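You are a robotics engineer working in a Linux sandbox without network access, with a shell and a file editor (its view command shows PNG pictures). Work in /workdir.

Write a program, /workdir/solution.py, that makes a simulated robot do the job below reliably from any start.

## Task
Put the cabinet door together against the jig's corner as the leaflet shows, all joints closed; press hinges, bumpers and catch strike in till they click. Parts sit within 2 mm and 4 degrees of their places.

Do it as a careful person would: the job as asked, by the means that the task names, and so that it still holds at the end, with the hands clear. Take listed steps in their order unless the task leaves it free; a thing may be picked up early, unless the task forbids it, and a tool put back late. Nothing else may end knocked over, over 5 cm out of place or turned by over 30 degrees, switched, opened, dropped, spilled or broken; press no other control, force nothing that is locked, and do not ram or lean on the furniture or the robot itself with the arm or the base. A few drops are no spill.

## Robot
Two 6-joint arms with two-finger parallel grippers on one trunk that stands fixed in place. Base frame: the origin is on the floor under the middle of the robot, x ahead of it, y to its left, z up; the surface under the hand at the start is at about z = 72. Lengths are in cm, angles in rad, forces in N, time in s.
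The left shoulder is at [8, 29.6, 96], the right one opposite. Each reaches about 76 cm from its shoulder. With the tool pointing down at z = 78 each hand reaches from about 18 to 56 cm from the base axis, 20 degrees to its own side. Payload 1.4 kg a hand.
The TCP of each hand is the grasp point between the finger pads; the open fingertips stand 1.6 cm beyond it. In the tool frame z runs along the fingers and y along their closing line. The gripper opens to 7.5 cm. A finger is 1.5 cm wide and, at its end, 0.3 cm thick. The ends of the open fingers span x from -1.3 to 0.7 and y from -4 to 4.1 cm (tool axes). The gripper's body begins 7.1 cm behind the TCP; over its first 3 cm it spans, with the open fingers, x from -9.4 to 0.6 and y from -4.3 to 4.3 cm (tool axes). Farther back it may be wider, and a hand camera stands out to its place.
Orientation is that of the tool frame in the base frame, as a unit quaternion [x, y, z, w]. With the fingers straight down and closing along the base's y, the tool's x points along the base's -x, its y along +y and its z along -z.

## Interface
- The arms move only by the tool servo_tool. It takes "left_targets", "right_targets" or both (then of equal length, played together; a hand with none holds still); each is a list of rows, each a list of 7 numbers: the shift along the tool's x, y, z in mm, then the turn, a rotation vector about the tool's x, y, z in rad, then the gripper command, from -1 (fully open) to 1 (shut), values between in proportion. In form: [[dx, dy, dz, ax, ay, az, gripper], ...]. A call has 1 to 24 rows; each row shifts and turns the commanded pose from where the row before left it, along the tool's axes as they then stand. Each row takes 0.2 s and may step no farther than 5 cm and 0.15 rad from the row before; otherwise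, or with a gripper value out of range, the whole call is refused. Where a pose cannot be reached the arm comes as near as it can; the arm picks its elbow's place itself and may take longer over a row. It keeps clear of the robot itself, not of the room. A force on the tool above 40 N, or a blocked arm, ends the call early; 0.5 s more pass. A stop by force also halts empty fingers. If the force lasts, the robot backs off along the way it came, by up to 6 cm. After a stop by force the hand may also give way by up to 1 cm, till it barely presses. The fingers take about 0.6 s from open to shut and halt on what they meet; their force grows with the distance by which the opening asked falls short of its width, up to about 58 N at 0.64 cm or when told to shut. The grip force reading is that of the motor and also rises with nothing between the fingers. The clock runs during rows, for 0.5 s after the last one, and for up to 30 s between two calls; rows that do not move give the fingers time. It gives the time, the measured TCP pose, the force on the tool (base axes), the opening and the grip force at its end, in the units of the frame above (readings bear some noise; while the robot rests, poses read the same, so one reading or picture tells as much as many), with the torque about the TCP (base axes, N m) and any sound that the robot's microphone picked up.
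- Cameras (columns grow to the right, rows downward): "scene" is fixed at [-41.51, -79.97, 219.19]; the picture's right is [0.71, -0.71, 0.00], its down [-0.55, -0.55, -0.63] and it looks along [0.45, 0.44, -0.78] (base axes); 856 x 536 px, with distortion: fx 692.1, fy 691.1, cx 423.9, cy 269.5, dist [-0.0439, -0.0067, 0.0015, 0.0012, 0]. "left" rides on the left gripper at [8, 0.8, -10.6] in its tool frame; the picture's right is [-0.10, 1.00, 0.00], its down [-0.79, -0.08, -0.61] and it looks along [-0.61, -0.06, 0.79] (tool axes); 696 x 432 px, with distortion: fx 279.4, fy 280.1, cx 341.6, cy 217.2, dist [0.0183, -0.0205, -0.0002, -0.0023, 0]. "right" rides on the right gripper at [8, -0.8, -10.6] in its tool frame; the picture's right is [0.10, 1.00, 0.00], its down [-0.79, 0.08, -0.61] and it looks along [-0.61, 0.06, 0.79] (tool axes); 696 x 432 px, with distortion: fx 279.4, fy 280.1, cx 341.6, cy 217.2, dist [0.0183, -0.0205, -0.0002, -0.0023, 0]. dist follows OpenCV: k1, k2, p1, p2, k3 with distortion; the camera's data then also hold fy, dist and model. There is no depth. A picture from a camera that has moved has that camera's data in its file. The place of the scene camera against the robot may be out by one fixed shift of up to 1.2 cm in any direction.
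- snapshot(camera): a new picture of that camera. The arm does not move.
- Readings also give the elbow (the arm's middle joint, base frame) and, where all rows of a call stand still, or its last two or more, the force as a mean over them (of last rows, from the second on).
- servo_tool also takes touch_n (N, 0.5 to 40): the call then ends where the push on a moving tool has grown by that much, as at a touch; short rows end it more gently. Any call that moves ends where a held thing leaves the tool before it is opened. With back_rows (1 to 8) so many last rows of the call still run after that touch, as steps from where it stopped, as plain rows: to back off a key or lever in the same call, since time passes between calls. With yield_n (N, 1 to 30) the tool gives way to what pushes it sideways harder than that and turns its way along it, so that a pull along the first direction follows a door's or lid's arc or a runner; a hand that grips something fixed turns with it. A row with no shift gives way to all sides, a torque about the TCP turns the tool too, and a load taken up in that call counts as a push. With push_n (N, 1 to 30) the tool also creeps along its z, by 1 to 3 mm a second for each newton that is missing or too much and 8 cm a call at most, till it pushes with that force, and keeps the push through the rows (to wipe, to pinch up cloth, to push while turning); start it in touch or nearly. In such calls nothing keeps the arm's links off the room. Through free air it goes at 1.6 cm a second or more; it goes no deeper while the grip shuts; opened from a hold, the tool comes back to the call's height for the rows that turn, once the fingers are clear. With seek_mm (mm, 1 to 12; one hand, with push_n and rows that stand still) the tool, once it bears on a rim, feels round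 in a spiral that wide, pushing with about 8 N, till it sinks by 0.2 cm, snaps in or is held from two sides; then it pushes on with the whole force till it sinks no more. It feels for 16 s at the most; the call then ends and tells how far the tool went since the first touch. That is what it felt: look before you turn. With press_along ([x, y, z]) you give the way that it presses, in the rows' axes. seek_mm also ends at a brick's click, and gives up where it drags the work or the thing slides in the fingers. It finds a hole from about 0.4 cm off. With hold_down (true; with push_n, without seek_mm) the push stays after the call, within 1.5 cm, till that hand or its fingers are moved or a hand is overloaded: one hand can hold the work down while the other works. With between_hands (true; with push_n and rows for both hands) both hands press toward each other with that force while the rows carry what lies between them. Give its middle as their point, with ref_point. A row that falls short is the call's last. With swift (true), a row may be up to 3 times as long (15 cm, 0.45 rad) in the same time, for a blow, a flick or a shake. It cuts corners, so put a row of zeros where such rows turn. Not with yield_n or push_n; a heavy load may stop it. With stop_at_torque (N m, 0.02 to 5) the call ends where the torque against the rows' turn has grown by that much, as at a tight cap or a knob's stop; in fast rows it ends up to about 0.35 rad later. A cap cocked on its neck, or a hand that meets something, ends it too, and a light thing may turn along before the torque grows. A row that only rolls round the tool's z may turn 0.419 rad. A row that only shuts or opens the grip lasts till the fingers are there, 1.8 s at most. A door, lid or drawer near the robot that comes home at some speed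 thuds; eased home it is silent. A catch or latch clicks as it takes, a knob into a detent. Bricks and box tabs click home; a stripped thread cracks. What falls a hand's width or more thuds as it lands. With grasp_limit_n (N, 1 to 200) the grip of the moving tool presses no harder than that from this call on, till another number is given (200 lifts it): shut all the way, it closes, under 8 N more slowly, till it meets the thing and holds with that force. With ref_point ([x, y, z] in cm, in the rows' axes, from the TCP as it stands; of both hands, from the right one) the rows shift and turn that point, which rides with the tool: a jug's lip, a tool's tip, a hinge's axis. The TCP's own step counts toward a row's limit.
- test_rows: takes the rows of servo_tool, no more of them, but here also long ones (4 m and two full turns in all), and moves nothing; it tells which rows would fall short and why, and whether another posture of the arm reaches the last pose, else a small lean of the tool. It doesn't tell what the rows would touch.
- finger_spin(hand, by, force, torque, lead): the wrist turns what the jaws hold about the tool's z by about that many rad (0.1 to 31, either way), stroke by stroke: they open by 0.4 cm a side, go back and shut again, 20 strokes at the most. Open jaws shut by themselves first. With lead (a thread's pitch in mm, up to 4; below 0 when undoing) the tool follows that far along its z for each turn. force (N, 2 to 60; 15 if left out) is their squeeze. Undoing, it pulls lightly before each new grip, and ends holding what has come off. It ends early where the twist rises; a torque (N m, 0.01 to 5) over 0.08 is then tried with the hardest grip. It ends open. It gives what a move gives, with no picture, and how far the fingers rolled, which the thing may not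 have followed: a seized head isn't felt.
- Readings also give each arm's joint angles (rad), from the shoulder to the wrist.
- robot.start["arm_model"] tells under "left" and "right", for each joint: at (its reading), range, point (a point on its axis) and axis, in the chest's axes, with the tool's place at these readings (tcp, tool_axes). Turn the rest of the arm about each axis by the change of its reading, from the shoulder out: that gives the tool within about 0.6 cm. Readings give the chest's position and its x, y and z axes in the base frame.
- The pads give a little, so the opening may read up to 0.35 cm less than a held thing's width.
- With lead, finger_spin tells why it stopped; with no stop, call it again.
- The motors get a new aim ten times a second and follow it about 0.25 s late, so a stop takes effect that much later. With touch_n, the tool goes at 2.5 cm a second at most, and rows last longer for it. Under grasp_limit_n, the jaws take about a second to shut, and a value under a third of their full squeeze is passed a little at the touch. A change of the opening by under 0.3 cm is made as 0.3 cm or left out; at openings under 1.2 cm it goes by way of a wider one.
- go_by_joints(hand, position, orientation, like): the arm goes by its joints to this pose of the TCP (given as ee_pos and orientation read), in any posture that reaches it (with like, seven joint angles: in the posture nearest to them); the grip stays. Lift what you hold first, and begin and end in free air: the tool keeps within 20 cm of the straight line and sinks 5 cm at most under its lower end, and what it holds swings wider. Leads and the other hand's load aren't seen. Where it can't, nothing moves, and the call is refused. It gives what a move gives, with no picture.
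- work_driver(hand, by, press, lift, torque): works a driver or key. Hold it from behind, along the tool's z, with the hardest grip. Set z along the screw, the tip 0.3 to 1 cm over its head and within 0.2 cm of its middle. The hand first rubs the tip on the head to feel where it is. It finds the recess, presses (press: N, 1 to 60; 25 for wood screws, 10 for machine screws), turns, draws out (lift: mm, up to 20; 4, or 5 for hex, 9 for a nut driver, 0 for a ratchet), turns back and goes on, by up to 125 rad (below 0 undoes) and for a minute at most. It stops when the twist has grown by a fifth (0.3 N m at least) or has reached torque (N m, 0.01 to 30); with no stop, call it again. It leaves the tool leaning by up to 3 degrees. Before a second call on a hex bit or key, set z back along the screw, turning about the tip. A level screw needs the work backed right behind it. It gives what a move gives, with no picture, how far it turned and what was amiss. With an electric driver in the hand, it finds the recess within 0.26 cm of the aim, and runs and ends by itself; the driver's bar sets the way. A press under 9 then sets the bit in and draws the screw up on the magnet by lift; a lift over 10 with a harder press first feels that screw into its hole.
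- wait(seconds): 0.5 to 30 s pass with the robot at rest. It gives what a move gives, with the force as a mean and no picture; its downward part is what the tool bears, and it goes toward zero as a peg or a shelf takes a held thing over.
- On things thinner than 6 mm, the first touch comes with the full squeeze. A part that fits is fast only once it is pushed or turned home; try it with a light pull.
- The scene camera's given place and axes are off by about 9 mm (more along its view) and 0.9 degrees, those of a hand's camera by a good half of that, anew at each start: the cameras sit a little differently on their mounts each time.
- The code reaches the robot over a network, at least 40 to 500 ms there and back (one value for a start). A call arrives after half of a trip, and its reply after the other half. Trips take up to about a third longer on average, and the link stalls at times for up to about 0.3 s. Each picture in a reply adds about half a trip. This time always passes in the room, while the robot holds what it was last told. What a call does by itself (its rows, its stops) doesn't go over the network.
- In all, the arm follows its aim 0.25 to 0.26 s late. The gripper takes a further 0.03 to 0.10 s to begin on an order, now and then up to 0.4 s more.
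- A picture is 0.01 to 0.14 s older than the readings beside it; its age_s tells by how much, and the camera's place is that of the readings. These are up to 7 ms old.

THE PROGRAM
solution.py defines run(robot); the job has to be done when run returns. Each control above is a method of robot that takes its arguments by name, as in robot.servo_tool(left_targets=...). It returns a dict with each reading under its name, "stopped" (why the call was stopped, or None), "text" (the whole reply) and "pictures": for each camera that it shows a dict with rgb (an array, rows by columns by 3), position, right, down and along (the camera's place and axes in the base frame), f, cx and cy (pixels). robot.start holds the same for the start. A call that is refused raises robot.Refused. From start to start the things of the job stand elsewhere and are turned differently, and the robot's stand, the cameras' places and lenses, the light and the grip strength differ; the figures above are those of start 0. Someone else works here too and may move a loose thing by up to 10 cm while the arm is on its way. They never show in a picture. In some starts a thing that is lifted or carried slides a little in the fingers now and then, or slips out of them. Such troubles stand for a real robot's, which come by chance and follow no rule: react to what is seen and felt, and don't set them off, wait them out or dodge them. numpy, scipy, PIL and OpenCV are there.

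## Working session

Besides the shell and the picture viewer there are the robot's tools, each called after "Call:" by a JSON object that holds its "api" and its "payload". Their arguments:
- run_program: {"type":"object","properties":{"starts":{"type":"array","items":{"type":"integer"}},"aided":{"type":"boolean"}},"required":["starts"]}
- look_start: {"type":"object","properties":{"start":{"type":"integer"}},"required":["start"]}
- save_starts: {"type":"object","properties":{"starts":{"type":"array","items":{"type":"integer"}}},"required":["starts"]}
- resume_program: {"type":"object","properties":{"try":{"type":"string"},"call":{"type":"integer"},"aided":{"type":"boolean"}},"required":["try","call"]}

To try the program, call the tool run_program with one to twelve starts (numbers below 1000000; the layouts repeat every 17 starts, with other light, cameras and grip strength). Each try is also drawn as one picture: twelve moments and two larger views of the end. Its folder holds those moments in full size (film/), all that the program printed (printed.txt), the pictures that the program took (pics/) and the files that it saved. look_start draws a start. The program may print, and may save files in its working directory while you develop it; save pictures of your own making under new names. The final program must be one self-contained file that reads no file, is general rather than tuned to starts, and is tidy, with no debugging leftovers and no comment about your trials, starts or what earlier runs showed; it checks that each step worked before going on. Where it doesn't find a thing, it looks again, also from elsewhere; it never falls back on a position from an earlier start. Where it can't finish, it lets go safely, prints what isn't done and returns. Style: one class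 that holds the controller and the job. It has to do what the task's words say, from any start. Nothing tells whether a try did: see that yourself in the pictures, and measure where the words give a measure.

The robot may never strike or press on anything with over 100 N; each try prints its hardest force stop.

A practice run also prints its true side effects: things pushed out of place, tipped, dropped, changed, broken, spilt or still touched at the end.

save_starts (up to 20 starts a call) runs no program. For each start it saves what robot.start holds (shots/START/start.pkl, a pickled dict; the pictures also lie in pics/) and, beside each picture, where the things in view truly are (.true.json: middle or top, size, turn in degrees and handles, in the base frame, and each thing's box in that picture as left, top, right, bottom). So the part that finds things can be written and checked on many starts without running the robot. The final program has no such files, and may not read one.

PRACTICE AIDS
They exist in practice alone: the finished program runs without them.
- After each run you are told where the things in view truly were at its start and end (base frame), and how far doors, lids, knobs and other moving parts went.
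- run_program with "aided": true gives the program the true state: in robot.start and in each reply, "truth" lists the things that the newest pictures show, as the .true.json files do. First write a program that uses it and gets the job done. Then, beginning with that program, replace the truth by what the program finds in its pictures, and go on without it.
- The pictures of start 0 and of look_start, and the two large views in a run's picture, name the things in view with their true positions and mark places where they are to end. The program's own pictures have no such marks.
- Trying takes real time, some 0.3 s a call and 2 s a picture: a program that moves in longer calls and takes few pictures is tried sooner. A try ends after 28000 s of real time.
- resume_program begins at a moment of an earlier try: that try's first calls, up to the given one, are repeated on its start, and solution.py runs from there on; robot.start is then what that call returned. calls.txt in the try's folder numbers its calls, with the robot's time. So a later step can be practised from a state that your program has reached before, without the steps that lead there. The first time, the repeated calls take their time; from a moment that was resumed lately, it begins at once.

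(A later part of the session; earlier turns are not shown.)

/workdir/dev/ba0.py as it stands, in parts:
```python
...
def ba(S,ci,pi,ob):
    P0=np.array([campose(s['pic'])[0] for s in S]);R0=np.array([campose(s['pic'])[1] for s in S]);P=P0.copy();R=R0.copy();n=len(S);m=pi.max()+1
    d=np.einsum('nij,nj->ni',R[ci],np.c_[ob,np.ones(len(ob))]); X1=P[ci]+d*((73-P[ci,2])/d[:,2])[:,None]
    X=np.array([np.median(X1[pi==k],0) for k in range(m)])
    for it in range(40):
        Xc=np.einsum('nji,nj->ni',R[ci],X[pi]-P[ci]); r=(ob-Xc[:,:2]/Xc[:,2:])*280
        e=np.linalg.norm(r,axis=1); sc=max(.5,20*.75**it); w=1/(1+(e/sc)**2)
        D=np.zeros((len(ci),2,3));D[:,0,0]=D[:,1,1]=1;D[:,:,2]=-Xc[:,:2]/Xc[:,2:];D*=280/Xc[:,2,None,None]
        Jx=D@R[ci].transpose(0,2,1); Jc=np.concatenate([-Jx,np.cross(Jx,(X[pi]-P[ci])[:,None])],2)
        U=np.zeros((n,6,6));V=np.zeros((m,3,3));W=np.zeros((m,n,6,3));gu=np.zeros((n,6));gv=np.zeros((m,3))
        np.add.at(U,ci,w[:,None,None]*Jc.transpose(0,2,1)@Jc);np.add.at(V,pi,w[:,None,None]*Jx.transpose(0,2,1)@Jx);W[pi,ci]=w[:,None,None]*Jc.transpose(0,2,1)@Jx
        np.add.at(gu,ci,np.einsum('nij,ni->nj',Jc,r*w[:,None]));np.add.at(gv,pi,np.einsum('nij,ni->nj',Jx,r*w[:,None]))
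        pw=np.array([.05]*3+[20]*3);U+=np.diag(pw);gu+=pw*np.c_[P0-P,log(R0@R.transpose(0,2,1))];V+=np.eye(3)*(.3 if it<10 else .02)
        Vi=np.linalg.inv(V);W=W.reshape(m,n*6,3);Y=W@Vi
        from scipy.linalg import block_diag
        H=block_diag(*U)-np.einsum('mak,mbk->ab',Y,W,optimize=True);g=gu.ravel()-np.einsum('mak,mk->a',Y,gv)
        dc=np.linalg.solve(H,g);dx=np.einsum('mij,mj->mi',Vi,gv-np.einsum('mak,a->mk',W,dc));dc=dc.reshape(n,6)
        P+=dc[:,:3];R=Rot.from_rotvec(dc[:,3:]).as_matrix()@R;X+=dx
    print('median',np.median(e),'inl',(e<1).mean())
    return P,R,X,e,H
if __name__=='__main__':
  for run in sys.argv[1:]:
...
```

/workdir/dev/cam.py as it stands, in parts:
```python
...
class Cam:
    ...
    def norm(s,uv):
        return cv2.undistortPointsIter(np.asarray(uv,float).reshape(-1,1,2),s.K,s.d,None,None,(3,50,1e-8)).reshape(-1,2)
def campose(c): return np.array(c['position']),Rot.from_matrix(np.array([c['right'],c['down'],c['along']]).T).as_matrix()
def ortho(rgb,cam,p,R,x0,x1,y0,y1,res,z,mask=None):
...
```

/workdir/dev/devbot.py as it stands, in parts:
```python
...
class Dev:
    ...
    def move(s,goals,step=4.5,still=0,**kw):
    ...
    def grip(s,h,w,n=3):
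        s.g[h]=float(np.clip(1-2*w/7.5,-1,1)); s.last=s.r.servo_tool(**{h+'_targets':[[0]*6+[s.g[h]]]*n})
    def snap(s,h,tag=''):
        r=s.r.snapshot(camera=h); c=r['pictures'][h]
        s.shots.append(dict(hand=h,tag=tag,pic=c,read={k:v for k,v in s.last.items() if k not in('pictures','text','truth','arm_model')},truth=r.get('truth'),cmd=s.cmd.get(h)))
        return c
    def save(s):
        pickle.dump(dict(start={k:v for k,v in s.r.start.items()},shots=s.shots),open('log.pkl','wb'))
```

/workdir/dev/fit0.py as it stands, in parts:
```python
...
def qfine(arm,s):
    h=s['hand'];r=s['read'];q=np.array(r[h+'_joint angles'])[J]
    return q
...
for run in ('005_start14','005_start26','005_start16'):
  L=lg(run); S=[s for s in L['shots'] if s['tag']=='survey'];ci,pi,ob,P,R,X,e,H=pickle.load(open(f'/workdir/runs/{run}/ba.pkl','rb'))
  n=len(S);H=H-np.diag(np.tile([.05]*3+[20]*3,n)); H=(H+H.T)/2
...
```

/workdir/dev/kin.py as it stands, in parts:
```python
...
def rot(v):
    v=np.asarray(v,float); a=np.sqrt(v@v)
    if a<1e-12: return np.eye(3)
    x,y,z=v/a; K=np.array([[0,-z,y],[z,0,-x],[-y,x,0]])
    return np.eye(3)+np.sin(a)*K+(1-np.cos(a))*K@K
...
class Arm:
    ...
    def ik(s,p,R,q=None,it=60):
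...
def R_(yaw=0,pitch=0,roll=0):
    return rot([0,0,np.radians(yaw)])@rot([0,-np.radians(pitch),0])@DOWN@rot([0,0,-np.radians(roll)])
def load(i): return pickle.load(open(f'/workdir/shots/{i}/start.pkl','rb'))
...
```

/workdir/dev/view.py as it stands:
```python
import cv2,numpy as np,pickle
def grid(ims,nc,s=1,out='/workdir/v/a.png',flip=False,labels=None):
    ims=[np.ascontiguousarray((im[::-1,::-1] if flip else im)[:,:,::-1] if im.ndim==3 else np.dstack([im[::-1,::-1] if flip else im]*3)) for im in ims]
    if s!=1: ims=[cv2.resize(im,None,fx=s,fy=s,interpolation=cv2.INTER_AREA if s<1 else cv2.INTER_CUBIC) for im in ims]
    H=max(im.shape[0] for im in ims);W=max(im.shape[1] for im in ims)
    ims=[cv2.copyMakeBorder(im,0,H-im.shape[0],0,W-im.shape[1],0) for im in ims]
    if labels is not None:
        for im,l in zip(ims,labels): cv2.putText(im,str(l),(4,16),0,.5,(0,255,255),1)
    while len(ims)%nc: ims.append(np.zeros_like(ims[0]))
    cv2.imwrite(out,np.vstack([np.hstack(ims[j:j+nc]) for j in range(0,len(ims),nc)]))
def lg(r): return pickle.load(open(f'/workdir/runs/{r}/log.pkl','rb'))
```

```bash
cd /workdir/dev; cat > ba1.py <<'E'
import os; os.environ['OPENBLAS_NUM_THREADS']='1'
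from cam import *
import sys,itertools,time
from scipy.sparse import coo_matrix
from scipy.sparse.csgraph import connected_components
cv2.setNumThreads(1)
def rots(v): return Rot.from_rotvec(v).as_matrix()
def fkb(a,q):
    n=len(q);R=np.tile(np.eye(3),(n,1,1));t=np.zeros((n,3));P=[];A=[]
    for i in range(6):
        P.append(R@a.pt[i]+t);A.append(R@a.ax[i]);R=R@rots(np.outer(q[:,i]-a.q0[i],a.ax[i]));t=P[-1]-R@a.pt[i]
    return R@a.p+t,R@a.R,np.stack(P,1),np.stack(A,1)
def grav(p,R,P,A):
    com=np.stack([(P[:,1]+P[:,2])/2,(P[:,2]+P[:,3])/2,(P[:,3]+P[:,4])/2,(P[:,4]+P[:,5])/2,p+R@[-4.4,0,-10]],1);ms=np.array([1.5,1.0,.45,.4,.7])*.098
    return np.stack([sum(ms[k]*np.einsum('ni,ni->n',np.cross(com[:,k]-P[:,i],[0,0,-1]),A[:,i]) for k in range(max(0,i-1),5)) for i in range(6)],1)
def features(S):
    cam=Cam(S[0]['pic']);masks={}
    for h in('left','right'):
        g=np.stack([s['pic']['rgb'].mean(2) for s in S if s['hand']==h])
        m=(np.percentile(g,85,axis=0)<95)&(g.std(0)<30); m[:150]=0
        masks[h]=255-cv2.dilate(cv2.morphologyEx(m.astype(np.uint8)*255,cv2.MORPH_OPEN,np.ones((3,3))),np.ones((17,17)))
    sift=cv2.SIFT_create(contrastThreshold=0.015,edgeThreshold=6,enable_precise_upscale=True); F=[]
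    for s in S:
        g=cv2.cvtColor(s['pic']['rgb'],cv2.COLOR_RGB2GRAY); p,R=campose(s['pic'])
        o,ok,uv=ortho(g,cam,p,R,10,75,p[1]-35,p[1]+35,.12,73.,masks[s['hand']])
        ok=cv2.erode(ok.astype(np.uint8),np.ones((11,11)))
        k=list({(round(a.pt[0],2),round(a.pt[1],2)):a for a in sift.detect(o,ok) if a.size<12}.values())
        for a in k:a.angle=0
        k,de=sift.compute(o,k); pt=np.array([a.pt for a in k],np.float32)
        px=cv2.remap(uv,pt[:,:1].copy(),pt[:,1:].copy(),cv2.INTER_LINEAR).reshape(-1,2)
        F.append((np.c_[75-pt[:,1]*.12,p[1]+35-pt[:,0]*.12],cam.norm(px),np.sqrt(de/de.sum(1,keepdims=True))))
    M=[]
    for i,j in itertools.combinations(range(len(S)),2):
        a,b=F[i],F[j]; D=a[2]@b[2].T; D[(abs(a[0][:,None,0]-b[0][None,:,0])>8)|(abs(a[0][:,None,1]-b[0][None,:,1])>8)]=0
        jb=D.argmax(1);ia=np.arange(len(jb));best=D[ia,jb];mut=D.argmax(0)[jb]==ia;D[ia,jb]=0
        ok=mut&(best>.9)&((1-best)<.55*(1-D.max(1)))
        if ok.sum()>=8: M.append(np.c_[np.full(ok.sum(),i),ia[ok],np.full(ok.sum(),j),jb[ok]])
    return F,np.vstack(M)
class Model:
    def __init__(s,L,S,feat):
        s.S=S;n=len(S);s.arms={h:Arm(L['start'],h) for h in('left','right')};s.idx={h:np.array([i for i in range(n) if S[i]['hand']==h]) for h in s.arms}
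        s.Q=np.zeros((n,6));s.G=np.zeros((n,6));s.D=np.zeros((n,6));s.mt={};s.mR={}
        for h,a in s.arms.items():
            ii=s.idx[h];q=np.array([np.array(S[i]['read'][h+'_joint angles'])[J] for i in ii]);p,R,P,A=fkb(a,q)
            cp=np.array([campose(S[i]['pic'])[0] for i in ii]);cR=np.array([campose(S[i]['pic'])[1] for i in ii])
            s.mt[h]=np.einsum('nji,nj->ni',R,cp-p).mean(0);s.mR[h]=Rot.from_matrix(R.transpose(0,2,1)@cR).mean().as_matrix()
            for k,i in enumerate(ii):
                Rt=cR[k]@s.mR[h].T; s.Q[i]=a.ik(cp[k]-Rt@s.mt[h],Rt,q[k])[0]
            s.G[ii]=grav(p,R,P,A);s.D[ii[1:]]=np.clip(np.diff(s.Q[ii],axis=0)/.01,-1,1)
        s.Phi,sg=feat(s.Q,s.G,s.D); s.k=s.Phi.shape[2]+6; s.sig=np.tile(np.r_[sg,[.8]*3,[.012]*3],2)
    def cams(s,x,e):
        n=len(s.S);Pc=np.zeros((n,3));Rc=np.zeros((n,3,3));Jc=np.zeros((n,6,2*s.k))
        for m,(h,a) in enumerate(s.arms.items()):
            ii=s.idx[h];y=x[m*s.k:(m+1)*s.k];p,R,P,A=fkb(a,s.Q[ii]+s.Phi[ii]@y[:-6])
            c=p+R@(s.mt[h]+y[-6:-3]);Pc[ii]=c;Rc[ii]=R@rot(y[-3:])@s.mR[h]
            Jq=np.concatenate([np.cross(A,c[:,None]-P),A],2).transpose(0,2,1);o=m*s.k
            Jc[ii,:,o:o+s.k-6]=Jq@s.Phi[ii];Jc[ii,:3,o+s.k-6:o+s.k-3]=R;Jc[ii,3:,o+s.k-3:o+s.k]=R
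        return Pc+e[:,:3],rots(e[:,3:])@Rc,Jc
def pairfit(md,F,M):
    n=len(F);x=np.zeros(2*md.k);e=np.zeros((n,6));off=np.r_[0,np.cumsum([len(f[1]) for f in F])];ob=np.vstack([f[1] for f in F]);ob3=np.c_[ob,np.ones(len(ob))]
    a=off[M[:,0]]+M[:,1];b=off[M[:,2]]+M[:,3];i,j=M[:,0],M[:,2]
    for it in range(14):
        P,R,Jc=md.cams(x,e);out=[]
        for c,o in((i,a),(j,b)):
            d=np.einsum('nij,nj->ni',R[c],ob3[o]);v=d*((73-P[c,2])/d[:,2])[:,None];T=np.eye(3)[None,:2]-(d[:,:2]/d[:,2:])[:,:,None]*[0,0,1]
            out.append(((P[c]+v)[:,:2],np.concatenate([T,np.cross(v[:,None],T)],2)@Jc[c]))
        r=out[1][0]-out[0][0];Jm=(out[0][1]-out[1][1]).reshape(-1,len(x));sc=max(.5,4*.75**it);er=np.linalg.norm(r,axis=1);w=np.repeat(1/(1+(er/sc)**2)**2/sc**2,2)/10
        x+=np.linalg.solve(Jm.T@(Jm*w[:,None])+np.diag(md.sig**-2),Jm.T@(w*r.ravel())-x/md.sig**2)
    P,R,_=md.cams(x,e);da=np.einsum('nij,nj->ni',R[i],ob3[a]);db=np.einsum('nij,nj->ni',R[j],ob3[b]);nn=np.cross(da,db);gap=abs(np.einsum('ni,ni->n',nn,P[i]-P[j]))/np.linalg.norm(nn,axis=1)
    ok=(gap<.5)&(er<2.5);print('pairs',len(M),ok.sum(),np.median(er))
    _,lab=connected_components(coo_matrix((np.ones(ok.sum()),(a[ok],b[ok])),shape=(len(ob),)*2),directed=False)
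    ci=np.repeat(np.arange(n),np.diff(off));cnt=np.bincount(lab);uq=np.bincount(np.unique(np.c_[lab,ci],axis=0)[:,0]);keep=((cnt>=3)&(uq==cnt))[lab]
    return x,ci[keep],np.unique(lab[keep],return_inverse=True)[1],ob[keep]
def ba(md,x,ci,pi,ob,se):
    n=len(md.S);m=pi.max()+1;e=np.zeros((n,6));P,R,_=md.cams(x,e)
    d=np.einsum('nij,nj->ni',R[ci],np.c_[ob,np.ones(len(ob))]); X1=P[ci]+d*((73-P[ci,2])/d[:,2])[:,None]
    X=np.stack([np.bincount(pi,X1[:,k])/np.bincount(pi) for k in range(3)],1);K=len(x)
    for it in range(16):
        P,R,Jk=md.cams(x,e)
        Xc=np.einsum('nji,nj->ni',R[ci],X[pi]-P[ci]); r=(ob-Xc[:,:2]/Xc[:,2:])*280
        er=np.linalg.norm(r,axis=1); sc=max(.6,6*.7**it); w=1/(1+(er/sc)**2)/.3**2
        D=np.zeros((len(ci),2,3));D[:,0,0]=D[:,1,1]=1;D[:,:,2]=-Xc[:,:2]/Xc[:,2:];D*=280/Xc[:,2,None,None]
        Jx=D@R[ci].transpose(0,2,1); Jc=np.concatenate([-Jx,np.cross(Jx,(X[pi]-P[ci])[:,None])],2)
        U=np.zeros((n,6,6));V=np.zeros((m,3,3));W=np.zeros((m,n,6,3));gu=np.zeros((n,6));gv=np.zeros((m,3))
        np.add.at(U,ci,w[:,None,None]*Jc.transpose(0,2,1)@Jc);np.add.at(V,pi,w[:,None,None]*Jx.transpose(0,2,1)@Jx);W[pi,ci]=w[:,None,None]*Jc.transpose(0,2,1)@Jx
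        np.add.at(gu,ci,np.einsum('nij,ni->nj',Jc,r*w[:,None]));np.add.at(gv,pi,np.einsum('nij,ni->nj',Jx,r*w[:,None]));V+=np.eye(3)*.1
        Vi=np.linalg.inv(V);W=W.reshape(m,n*6,3);Y=W@Vi
        from scipy.linalg import block_diag
        Yf=Y.transpose(1,0,2).reshape(n*6,-1);H=block_diag(*U)-Yf@W.transpose(1,0,2).reshape(n*6,-1).T;g=gu.ravel()-Yf@gv.ravel()
        T=np.c_[Jk.reshape(n*6,K),np.eye(n*6)];sg=np.r_[md.sig,np.tile(se,n)];z=np.r_[x,e.ravel()]
        A=T.T@H@T+np.diag(sg**-2.);dz=np.linalg.solve(A,T.T@g-z/sg**2);dc=T@dz
        x=x+dz[:K];e=e+dz[K:].reshape(n,6);X+=np.einsum('mij,mj->mi',Vi,gv-np.einsum('mak,a->mk',W,dc))
    cost=(np.log1p((er/sc)**2)*sc**2/.09).sum()+((z/sg)**2).sum()
    return x,e,X,er,cost,np.sqrt(np.diag(np.linalg.inv(A)))[:K]
def mk(*names):
    def feat(Q,G,D):
        I=np.eye(6);c=[np.tile(I,(len(Q),1,1))];sg=[[.035]*6]
        for nm in names:
            v,s_={'g':(G,np.array([1e-4,.002,.002,.02,.02,.02])),'dir':(D,[.003]*6),'sgn':(np.tanh(G/.05),[.003]*6),'gain':(Q-[0,.3,1.8,1,1.57,0],[.01]*6)}[nm]
            c.append(v[:,:,None]*I);sg.append(s_)
        return np.concatenate(c,2),np.concatenate(sg)
    return feat
if __name__=='__main__':
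  for run in sys.argv[1:]:
    t=time.time();L=lg(run); S=[s for s in L['shots'] if s['tag']=='survey'];F,M=features(S);print(run,'feat',time.time()-t)
    md=Model(L,S,mk());x0,ci,pi,ob=pairfit(md,F,M);print(len(ci),pi.max(),time.time()-t)
    for names in ((),('g',),('g','dir'),('g','dir','sgn'),('g','dir','gain')):
        md=Model(L,S,mk(*names));x=np.zeros(2*md.k)
        for m in(0,1): x[m*md.k:m*md.k+6]=x0[m*12:m*12+6];x[(m+1)*md.k-6:(m+1)*md.k]=x0[m*12+6:m*12+12]
        x,e,X,er,cost,sd=ba(md,x,ci,pi,ob,np.r_[[.05]*3,[.001]*3])
        print(names,'cost %.0f med %.2f'%(cost,np.median(er)),e[:,:3].std(0),np.degrees(e[:,3:].std(0)),'z',np.percentile(X[:,2],[10,30,50,70]).round(2))
        if len(names)>=2:
          for m in(0,1):
            y=x[m*md.k:(m+1)*md.k];print('    ',*[np.degrees(y[i:i+6]).round(2) for i in range(0,md.k-6,6)],y[-6:-3].round(2),np.degrees(y[-3:]).round(2))
        if names==('g','dir'): pickle.dump((x,e,X,md.cams(x,e)[:2]),open(f'/workdir/runs/{run}/ba.pkl','wb')); print('     sd',np.degrees(sd[:6]).round(2),sd[md.k-6:md.k-3].round(2))
E
time python3 ba1.py 005_start14 005_start26 005_start16
```

```text
005_start14 feat 21.607642650604248
pairs 16298 12671 0.39232386868746183
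3869 710 22.30487608909607
() cost 13252 med 0.34 [0.034 0.049 0.037] [0.035 0.064 0.08 ] z [72.42 73.25 73.87 75.59]
('g',) cost 13109 med 0.33 [0.032 0.045 0.028] [0.032 0.04  0.078] z [72.03 72.88 73.5  75.22]
('g', 'dir') cost 12981 med 0.33 [0.031 0.03  0.023] [0.031 0.036 0.049] z [72.03 72.86 73.47 75.19]
     [ 1.79 -0.14  0.35 -2.52  2.31  3.28] [0.   0.03 0.02 0.49 1.44 0.  ] [-0.07 -0.01 -0.01 -0.   -0.01 -0.03] [-0.71 -0.09  0.42] [ 0.52  0.33 -0.38]
     [-1.03  0.24  0.09  0.91  0.93  2.47] [ 0.    0.03 -0.04  0.74  1.25  0.  ] [-0.13 -0.03 -0.03  0.   -0.02  0.01] [-0.18  0.58  0.53] [0.29 0.16 0.2 ]
     sd [0.08 0.19 0.29 0.15 0.04 0.64] [0.03 0.13 0.08]
('g', 'dir', 'sgn') cost 12962 med 0.33 [0.027 0.029 0.022] [0.03  0.031 0.049] z [71.95 72.79 73.4  75.12]
     [ 1.78 -0.11  0.5  -2.63  2.31  3.27] [ 0.    0.04 -0.01  0.36  0.72  0.  ] [-0.07 -0.01 -0.   -0.    0.   -0.03] [ 0.   -0.    0.    0.12  0.08  0.  ] [-0.7  -0.07  0.45] [ 0.51  0.32 -0.38]
     [-1.05  0.26  0.19  0.82  0.92  2.47] [ 0.    0.03 -0.04  0.47  0.72  0.  ] [-0.13 -0.03 -0.    0.01 -0.01  0.01] [0.   0.   0.   0.1  0.06 0.  ] [-0.18  0.58  0.55] [0.29 0.16 0.2 ]
('g', 'dir', 'gain') cost 12955 med 0.33 [0.031 0.03  0.023] [0.031 0.035 0.04 ] z [72.08 72.88 73.48 75.2 ]
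     [ 1.83 -0.43  0.9  -2.71  2.31  3.28] [ 0.    0.06 -0.06  0.7   0.75  0.01] [-0.08 -0.   -0.01 -0.01 -0.   -0.01] [ 0.04 -0.25 -0.    0.23 -0.37 -0.06] [-0.72 -0.09  0.4 ] [ 0.52  0.34 -0.38]
     [-0.99  0.77 -0.01  0.88  0.92  2.48] [ 0.   -0.03 -0.    0.64  0.68  0.  ] [-0.13 -0.03 -0.02  0.01 -0.02 -0.02] [-0.06  0.34 -0.2  -0.18 -0.35  0.1 ] [-0.18  0.57  0.51] [0.28 0.11 0.2 ]
005_start26 feat 18.310799837112427
pairs 13703 11021 0.3720531863764002
3823 698 19.054309844970703
() cost 12882 med 0.33 [0.034 0.052 0.038] [0.034 0.07  0.093] z [72.58 73.53 74.02 74.89]
('g',) cost 12705 med 0.32 [0.032 0.048 0.029] [0.034 0.039 0.09 ] z [72.13 73.08 73.59 74.44]
('g', 'dir') cost 12534 med 0.32 [0.03  0.025 0.024] [0.032 0.035 0.048] z [72.15 73.07 73.56 74.41]
     [-1.03  0.47 -0.    3.51  0.16  0.5 ] [0.   0.04 0.03 0.6  1.84 0.  ] [-0.11 -0.   -0.   -0.01 -0.02 -0.04] [ 0.08 -0.01  0.31] [ 0.13 -0.66 -0.06]
     [ 0.71  0.23 -0.43  1.62 -0.23 -1.26] [ 0.    0.03  0.02  0.71  1.43 -0.  ] [-0.13 -0.01 -0.02 -0.01 -0.02 -0.01] [-0.82  0.12  0.3 ] [-0.2  -1.09 -0.16]
     sd [0.08 0.18 0.3  0.15 0.04 0.64] [0.03 0.14 0.07]
('g', 'dir', 'sgn') cost 12522 med 0.32 [0.028 0.025 0.024] [0.031 0.032 0.048] z [72.11 73.03 73.53 74.38]
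     [-1.05  0.48  0.01  3.5   0.16  0.5 ] [0.   0.04 0.03 0.61 0.96 0.  ] [-0.11 -0.   -0.   -0.01 -0.01 -0.04] [0.   0.   0.   0.   0.09 0.  ] [ 0.08 -0.01  0.33] [ 0.13 -0.66 -0.06]
     [ 0.72  0.24 -0.32  1.59 -0.24 -1.26] [ 0.    0.03  0.01  0.46  0.49 -0.  ] [-0.13 -0.01 -0.   -0.01 -0.01 -0.01] [ 0.   0.  -0.   0.1  0.1 -0. ] [-0.82  0.13  0.32] [-0.2  -1.09 -0.16]
('g', 'dir', 'gain') cost 12501 med 0.31 [0.029 0.024 0.024] [0.032 0.033 0.041] z [72.14 73.05 73.52 74.39]
     [-1.01  0.03  0.03  3.56  0.17  0.49] [0.   0.08 0.02 0.7  0.85 0.  ] [-0.14 -0.   -0.01 -0.01 -0.02 -0.03] [ 0.24 -0.06  0.21  0.12 -0.43 -0.04] [0.12 0.   0.38] [ 0.13 -0.64 -0.06]
     [ 0.62  0.45 -0.01  1.42 -0.23 -1.27] [ 0.   -0.   -0.02  0.86  0.8  -0.  ] [-0.13 -0.01 -0.02 -0.01 -0.02 -0.02] [-0.01  0.16 -0.11  0.12 -0.37  0.04] [-0.83  0.12  0.28] [-0.2  -1.1  -0.16]
005_start16 feat 18.90708589553833
pairs 15037 11985 0.3652861386521591
3729 646 19.469527006149292
() cost 12055 med 0.33 [0.047 0.05  0.039] [0.034 0.061 0.086] z [72.57 73.38 73.95 75.47]
('g',) cost 11913 med 0.33 [0.036 0.047 0.031] [0.029 0.038 0.083] z [72.12 72.96 73.55 75.06]
('g', 'dir') cost 11777 med 0.33 [0.036 0.032 0.028] [0.027 0.032 0.052] z [72.09 72.92 73.49 74.99]
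     [-0.22  0.13  0.77 -0.01 -2.2   0.39] [ 0.    0.03  0.04  0.45  0.52 -0.  ] [-0.11 -0.01 -0.02  0.01 -0.   -0.02] [ 0.68 -0.2  -1.12] [-0.15 -0.41 -0.01]
     [-1.47  0.13 -0.4   2.6  -2.01  2.29] [0.   0.05 0.12 0.66 1.88 0.02] [-0.11 -0.01 -0.02 -0.   -0.02 -0.03] [-0.48  0.31  0.06] [ 0.1  -0.19  0.22]
     sd [0.08 0.18 0.3  0.15 0.04 0.64] [0.03 0.15 0.07]
('g', 'dir', 'sgn') cost 11771 med 0.33 [0.033 0.033 0.028] [0.027 0.032 0.051] z [72.07 72.9  73.48 74.98]
     [-0.23  0.12  0.81 -0.05 -2.2   0.39] [ 0.    0.03  0.03  0.39  0.38 -0.  ] [-0.11 -0.01 -0.02  0.01  0.   -0.02] [ 0.    0.    0.01  0.04  0.02 -0.  ] [ 0.69 -0.2  -1.12] [-0.15 -0.41 -0.01]
     [-1.48  0.13 -0.33  2.58 -2.01  2.29] [0.   0.05 0.12 0.5  1.05 0.02] [-0.11 -0.01 -0.    0.   -0.01 -0.03] [ 0.    0.   -0.    0.06  0.09  0.01] [-0.48  0.31  0.06] [ 0.1  -0.19  0.22]
('g', 'dir', 'gain') cost 11749 med 0.32 [0.029 0.03  0.026] [0.028 0.031 0.05 ] z [72.16 72.98 73.54 75.04]
     [-0.09  0.16  1.28 -0.21 -2.22  0.42] [ 0.    0.01  0.    0.39  0.23 -0.  ] [-0.12 -0.   -0.01  0.01  0.   -0.01] [ 0.   -0.16 -0.37 -0.24 -0.14 -0.03] [ 0.66 -0.2  -1.14] [-0.14 -0.4  -0.01]
     [-1.45  0.62  0.59  2.24 -2.02  2.33] [ 0.   -0.05  0.04  0.84  0.93  0.02] [-0.13  0.   -0.01  0.   -0.02 -0.04] [ 0.13  0.35 -0.49 -0.1  -0.46  0.03] [-0.51  0.33 -0.01] [ 0.11 -0.2   0.23]
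real	1m16.892s
user	1m6.715s
sys	0m9.923s
```

```bash
cd /workdir/dev; python3 - <<'E'
from cam import *
run='005_start16'
L=lg(run); S=[s for s in L['shots'] if s['tag']=='survey'];x,e,X,(P,R)=pickle.load(open(f'/workdir/runs/{run}/ba.pkl','rb'))
cam=Cam(S[0]['pic']);masks={}
for h in('left','right'):
    g=np.stack([s['pic']['rgb'].mean(2) for s in S if s['hand']==h])
    m=(np.percentile(g,85,axis=0)<95)&(g.std(0)<30); m[:150]=0
    masks[h]=255-cv2.dilate(cv2.morphologyEx(m.astype(np.uint8)*255,cv2.MORPH_OPEN,np.ones((3,3))),np.ones((17,17)))
best=None
for s,p,r in zip(S,P,R):
    o,ok,uv=ortho(s['pic']['rgb'],cam,p,r,18,76,-50,62,.07,73.5,masks[s['hand']])
    xs=np.arange(76,18,-.07);ys=np.arange(62,-50,-.07);d2=(xs[:,None]-p[0])**2+(ys[None]-p[1])**2+(p[2]-73)**2
    sc=ok*(p[2]-73)/d2**1.5
    if best is None: best=sc;out=o
    m=sc>best;out[m]=o[m];best=np.maximum(best,sc)
grid([out],1)
E
```

```text
(no output)
```

View /workdir/v/a.png

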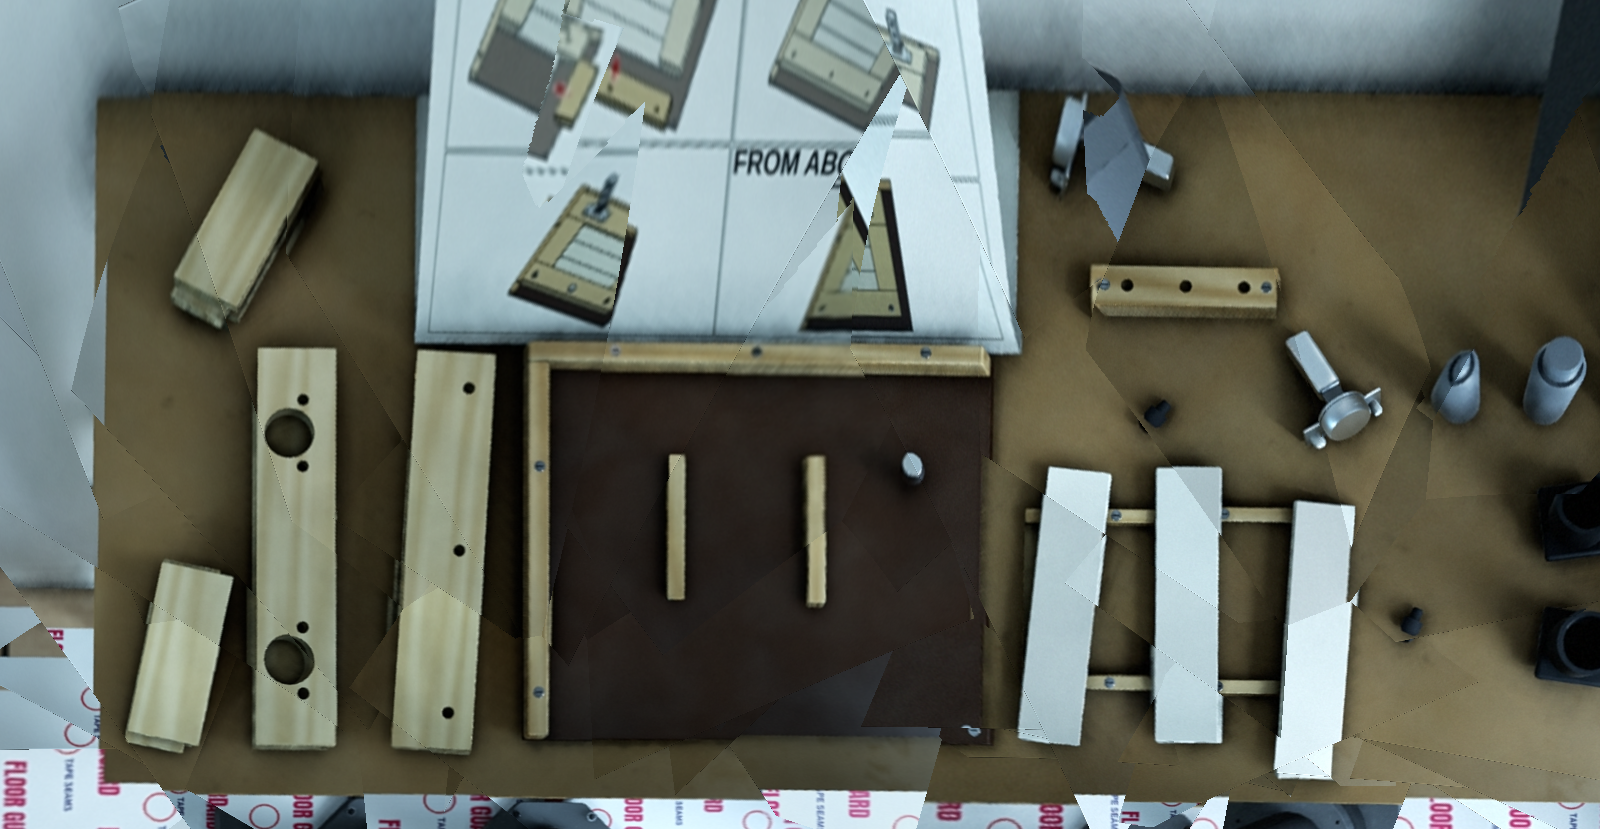

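```bash
cd /workdir; cat > solution.py <<'E'
import sys; sys.path.insert(0,'/workdir/dev')
from devbot import *
CAMP=np.array([8,0,-10.6])
def run(robot):
    d=Dev(robot); rng=np.random.default_rng(1)
    layout16=True
    d.move({'left':([32,30,96],R_()),'right':([32,-30,96],R_())})
    d.move({'left':([40,45,104],R_(0,60)),'right':([40,-25,104],R_(0,60))},still=1)
    for w in (7.5,4,0):
        for h in d.arm: d.grip(h,w); d.snap(h,'finger')
    for h in d.arm: d.grip(h,7.5)
    def ok(h,p,R):
        q,e=d.arm[h].ik(p,R,d.q(h)); return e<.01 and (np.minimum(q-d.arm[h].rng[:,0],d.arm[h].rng[:,1]-q)>.04).all()
    def sample(h):
        sg=1 if h=='left' else -1
        while True:
            p=np.array([rng.uniform(30,46),rng.uniform(12,50) if sg>0 else rng.uniform(-42,-8),rng.uniform(84,95)])
            R=R_(0,rng.uniform(-20,25),rng.uniform(-70,70))
            if ok(h,p,R) and (p+R@[-9.4,0,-7])[0]<54: return p,R
    for k in range(9):
        while True:
            g={h:sample(h) for h in d.arm}
            if g['left'][0][1]-g['right'][0][1]>42: break
        d.move(g,still=2)
        for h in d.arm: d.snap(h,'survey')
    d.move({'left':([32,30,96],R_()),'right':([32,-30,96],R_())})
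    def close(h,pt,yaw,pitch,dist,ang,tag,zmin=76.5):
        R=R_(yaw,pitch); a=np.radians(ang)
        while True:
            p=np.array(pt)-R@(CAMP+dist*np.array([-np.sin(a),0,np.cos(a)]))
            if min((p+R@v)[2] for v in ([0,0,1.6],[9.5,0,-9]))>zmin: break
            dist+=.3
        if not ok(h,p,R): print('skip',tag,yaw,pitch); return
        p0,R0=d.cmd[h]
        d.move({h:(p0+[0,0,max(0,86-p0[2])],R0)}); d.move({h:(p+[0,0,max(0,86-p[2])],R)}); d.move({h:(p,R)},still=2); d.snap(h,tag); print(tag,yaw,pitch,dist)
    if robot.start['left_ee_pos']==[28.21, 17.82, 102.01]:
        for yaw,pitch in((0,5),(0,40),(50,35),(95,30),(-40,25)): close('right',[51,-30.5,73.3],yaw,pitch,8,15,'hinge',78)
        for yaw,pitch in((0,0),(0,40),(70,35)): close('right',[34.3,-36.8,72.7],yaw,pitch,7,12,'bumper',77.5)
        for yaw,pitch in((30,10),(40,45)): close('right',[44.2,-1.6,73.5],yaw,pitch,7,12,'strike')
        for yaw,pitch in((10,30),(40,45)): close('right',[56,-20.5,74],yaw,pitch,9,12,'block',78)
        for yaw,pitch in((0,35),(60,40)): close('right',[27,-21,73.3],yaw,pitch,7,12,'plank')
        d.move({'right':([32,-30,92],R_())})
        for yaw,pitch in((0,40),(50,40),(-50,40)): close('left',[56.5,48.5,73],yaw,pitch,7,12,'rail')
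        for yaw,pitch in((0,40),(-45,40)): close('left',[25,40,73],yaw,pitch,7,12,'stileend')
        for yaw,pitch in((0,0),(-60,35)): close('left',[46,42,73.9],yaw,pitch,7,12,'cup')
        for yaw,pitch in((30,35),(0,30),(-20,35)): close('left',[49,23,73],yaw,pitch,9,15,'corner')
        for yaw,pitch in((0,40),(-50,40)): close('left',[25,24,73],yaw,pitch,7,12,'fenceend')
    else:
        for yaw,pitch in((0,5),(0,40),(50,35),(85,30),(-25,25)): close('right',[53.7,-20.7,75],yaw,pitch,9,10,'hingeup',82.5)
        for yaw,pitch in((0,5),(0,40),(50,35),(-35,30)): close('right',[54.9,-33.9,73.3],yaw,pitch,8,15,'hinge',82)
        d.move({'right':([32,-30,96],R_())})
        for w in (7.5,0):
          d.grip('left',w)
          for roll in (0,45,90,-90):
            d.move({'left':([38,12,90],R_(0,0,roll)),'right':([36,-10,93],R_(70,50))},still=2); d.snap('right','grip')
    d.save()
E
```

```text
(no output)
```

Call:
{"api": "run_program", "payload": {"starts": [16,1]}}

```text
start 16: the program ran to its end; ended at 215 s after 149 calls; force stops 0; side effects: none; picture: runs/006_start16/film.png
truly, at the start (base frame, cm): hinge stile middle [38.4, 41.8, 72.9], turned 0.0 degrees; catch stile middle [38.2, 31.4, 72.9], turned -3.0 degrees; door rail middle [30.7, 49.9, 72.9], turned -101.0 degrees; door rail middle [61.8, 45.6, 72.9], turned -118.0 degrees; door plank middle [34.9, -12.4, 73.2], turned -6.0 degrees; door plank middle [35.1, -21.1, 73.2], turned 0.0 degrees; door plank middle [32.7, -30.2, 73.1], turned -3.0 degrees; cup hinge middle [67.4, -15.3, 73.1], turned -12.0 degrees; cup hinge middle [51.0, -30.5, 73.1], turned 121.0 degrees; press-in bumper middle [34.3, -36.8, 72.7], turned -22.0 degrees; catch strike middle [44.2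, -1.6, 73.5], turned -160.0 degrees; press-in bumper middle [48.9, -18.5, 72.7], turned -41.0 degrees; door leaflet middle [63.4, 12.5, 85.3], turned -90.0 degrees
truly, at the end (base frame, cm): hinge stile middle [38.4, 41.8, 72.9], turned 0.0 degrees; catch stile middle [38.2, 31.4, 72.9], turned -3.0 degrees; door rail middle [30.7, 49.9, 72.9], turned -101.0 degrees; door rail middle [61.8, 45.6, 72.9], turned -118.0 degrees; door plank middle [34.9, -12.4, 73.2], turned -6.0 degrees; door plank middle [35.1, -21.1, 73.2], turned 0.0 degrees; door plank middle [32.7, -30.2, 73.1], turned -3.0 degrees; cup hinge middle [67.4, -15.3, 73.1], turned -12.0 degrees; cup hinge middle [51.0, -30.5, 73.1], turned 121.0 degrees; press-in bumper middle [34.3, -36.8, 72.7], turned -22.0 degrees; catch strike middle [44.2, -1.6, 73.5], turned -160.0 degrees; leg socket middle [32.5, -48.5, 74.0], turned -97.0 degrees; cabinet leg middle [50.2, -39.8, 75.7], turned -90.0 degrees; leg socket middle [41.5, -48.5, 74.0], turned -82.0 degrees; leg socket middle [32.5, -57.5, 74.0], turned -85.0 degrees; cabinet leg middle [50.2, -52.6, 75.7], turned -90.0 degrees
hinge 0 5 17.300000000000022
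hinge 0 40 15.800000000000018
hinge 50 35 15.800000000000018
hinge 95 30 16.10000000000002
hinge -40 25 16.40000000000002
bumper 0 0 17.50000000000002
bumper 0 40 14.800000000000015
bumper 70 35 15.100000000000016
strike 30 10 14.800000000000015
strike 40 45 11.200000000000006
block 10 30 14.400000000000013
block 40 45 12.90000000000001
SHORT right [0.305 0.17  4.433] None  
plank 0 35 12.70000000000001
plank 60 40 12.100000000000009
rail 0 40 12.70000000000001
rail 50 40 12.70000000000001
rail -50 40 12.70000000000001
SHORT left [ 0.036 -0.06   5.979] None  
stileend 0 40 12.70000000000001
stileend -45 40 12.70000000000001
cup 0 0 15.400000000000016
cup -60 35 11.800000000000008
corner 30 35 14.100000000000012
corner 0 30 14.400000000000013
corner -20 35 14.100000000000012
SHORT left [0.126 0.04  5.879] None  
fenceend 0 40 12.70000000000001
fenceend -50 40 12.70000000000001

start 1: the program ran to its end; ended at 146 s after 93 calls; force stops 0; side effects: none; picture: runs/006_start1/film.png
truly, at the start (base frame, cm): hinge stile middle [51.3, 36.0, 72.9], turned -2.0 degrees; catch stile middle [42.4, 25.1, 72.9], turned 1.0 degrees; door rail middle [35.7, 44.1, 72.9], turned -91.0 degrees; door rail middle [57.6, 45.2, 72.9], turned -79.0 degrees; door plank middle [40.5, -17.2, 73.2], turned 0.0 degrees; door plank middle [40.5, -24.7, 73.2], turned 0.0 degrees; door plank middle [37.6, -36.2, 72.8], turned -1.0 degrees; cup hinge middle [53.7, -20.7, 75.9], turned -89.0 degrees; cup hinge middle [54.9, -33.9, 73.1], turned -153.0 degrees; press-in bumper middle [51.3, 1.3, 73.3], turned 81.0 degrees; catch strike middle [72.1, -31.2, 72.9], turned -58.0 degrees; press-in bumper middle [49.5, -44.7, 72.7], turned 82.0 degrees; leg socket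 middle [37.5, -53.5, 74.0], turned -97.0 degrees; leg socket middle [46.5, -53.5, 74.0], turned -82.0 degrees; leg socket middle [37.5, -62.5, 74.0], turned -85.0 degrees; cabinet leg middle [55.2, -44.8, 75.7], turned -90.0 degrees
truly, at the end (base frame, cm): hinge stile middle [51.3, 36.0, 72.9], turned -2.0 degrees; catch stile middle [42.4, 25.1, 72.9], turned 1.0 degrees; door rail middle [35.7, 44.1, 72.9], turned -91.0 degrees; door rail middle [57.6, 45.2, 72.9], turned -79.0 degrees; door plank middle [40.5, -17.2, 73.2], turned 0.0 degrees; door plank middle [40.5, -24.7, 73.2], turned 0.0 degrees; door plank middle [37.6, -36.2, 72.8], turned -1.0 degrees; cup hinge middle [53.7, -20.7, 75.9], turned -89.0 degrees; cup hinge middle [54.9, -33.9, 73.1], turned -153.0 degrees; press-in bumper middle [51.3, 1.3, 73.3], turned 81.0 degrees; catch strike middle [72.1, -31.2, 72.9], turned -58.0 degrees; press-in bumper middle [49.5, -44.7, 72.7], turned 82.0 degrees; door leaflet middle [68.4, 7.5, 85.3], turned -90.0 degrees; cabinet leg middle [55.2, -44.8, 75.7], turned -90.0 degrees
skip hingeup 0 5
hingeup 0 40 18.300000000000022
hingeup 50 35 18.300000000000022
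hingeup 85 30 18.600000000000023
hingeup -25 25 18.600000000000023
skip hinge 0 5
hinge 0 40 22.700000000000035
hinge 50 35 22.100000000000033
hinge -35 30 21.800000000000033
```

```bash
cd /workdir/dev; ls ../runs; python3 - <<'E'
from view import *
import glob
L=lg(sorted(glob.glob('/workdir/runs/*start1'))[-1].split('/')[-1])['shots']
S=[s for s in L if s['tag'] in('grip',)]
grid([s['pic']['rgb'][:340,150:560] for s in S],4,flip=True)
E
```

```text
002_start1
003_start14
005_start14
005_start16
005_start26
006_start1
006_start16
```

View /workdir/v/a.png

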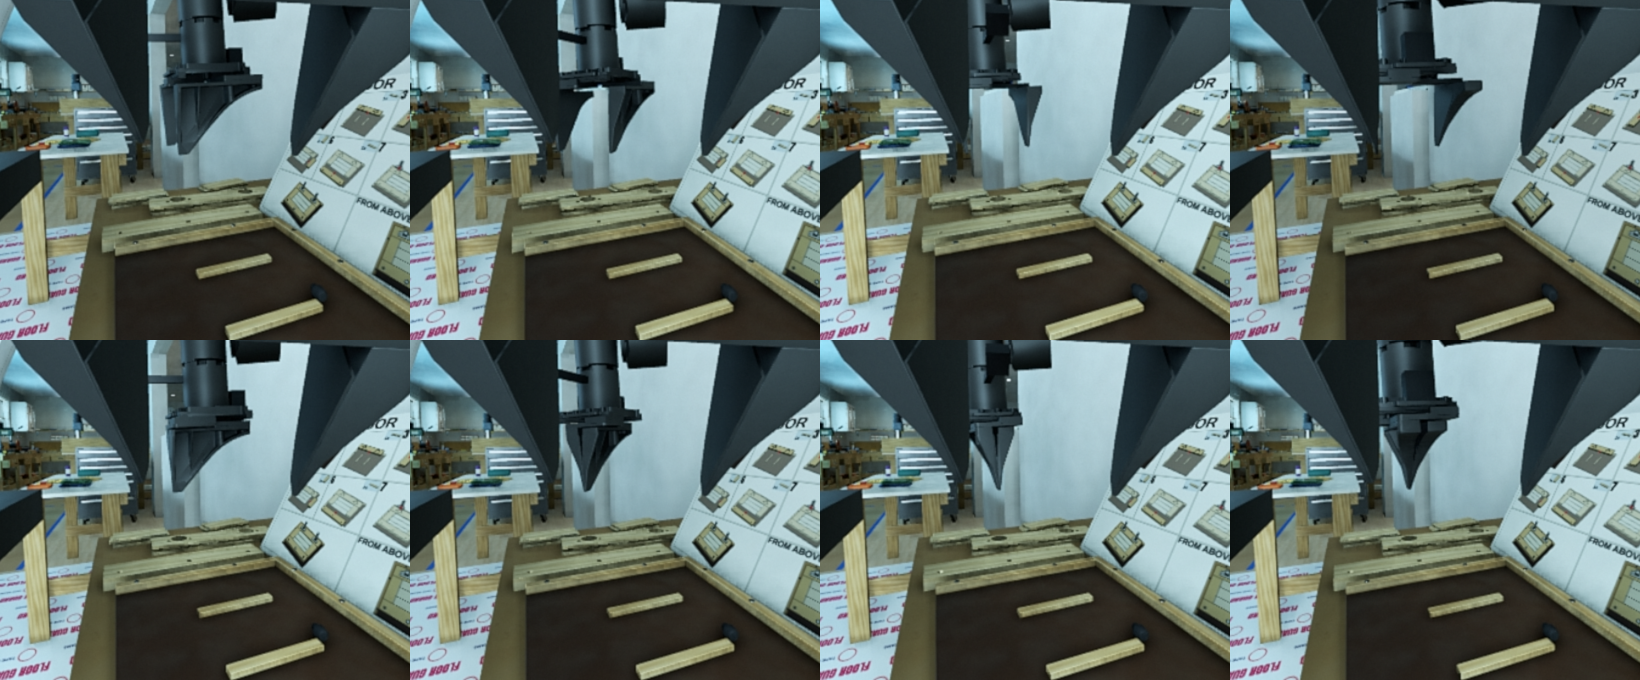

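```bash
cd /workdir/dev; python3 - <<'E'
from view import *
L=lg('006_start16')['shots'];L1=lg('006_start1')['shots']
S=[s for s in L if s['tag'] in('hinge',)]+[s for s in L1 if s['tag'] in('hingeup',)]
grid([s['pic']['rgb'][10:190,250:440] for s in S],3,s=2.8,flip=True)
S=[s for s in L if s['tag'] in('bumper','strike','block')]
grid([s['pic']['rgb'][30:130,290:400] for s in S],4,s=3.5,flip=True,out='/workdir/v/b.png')
E
```

```text
(no output)
```

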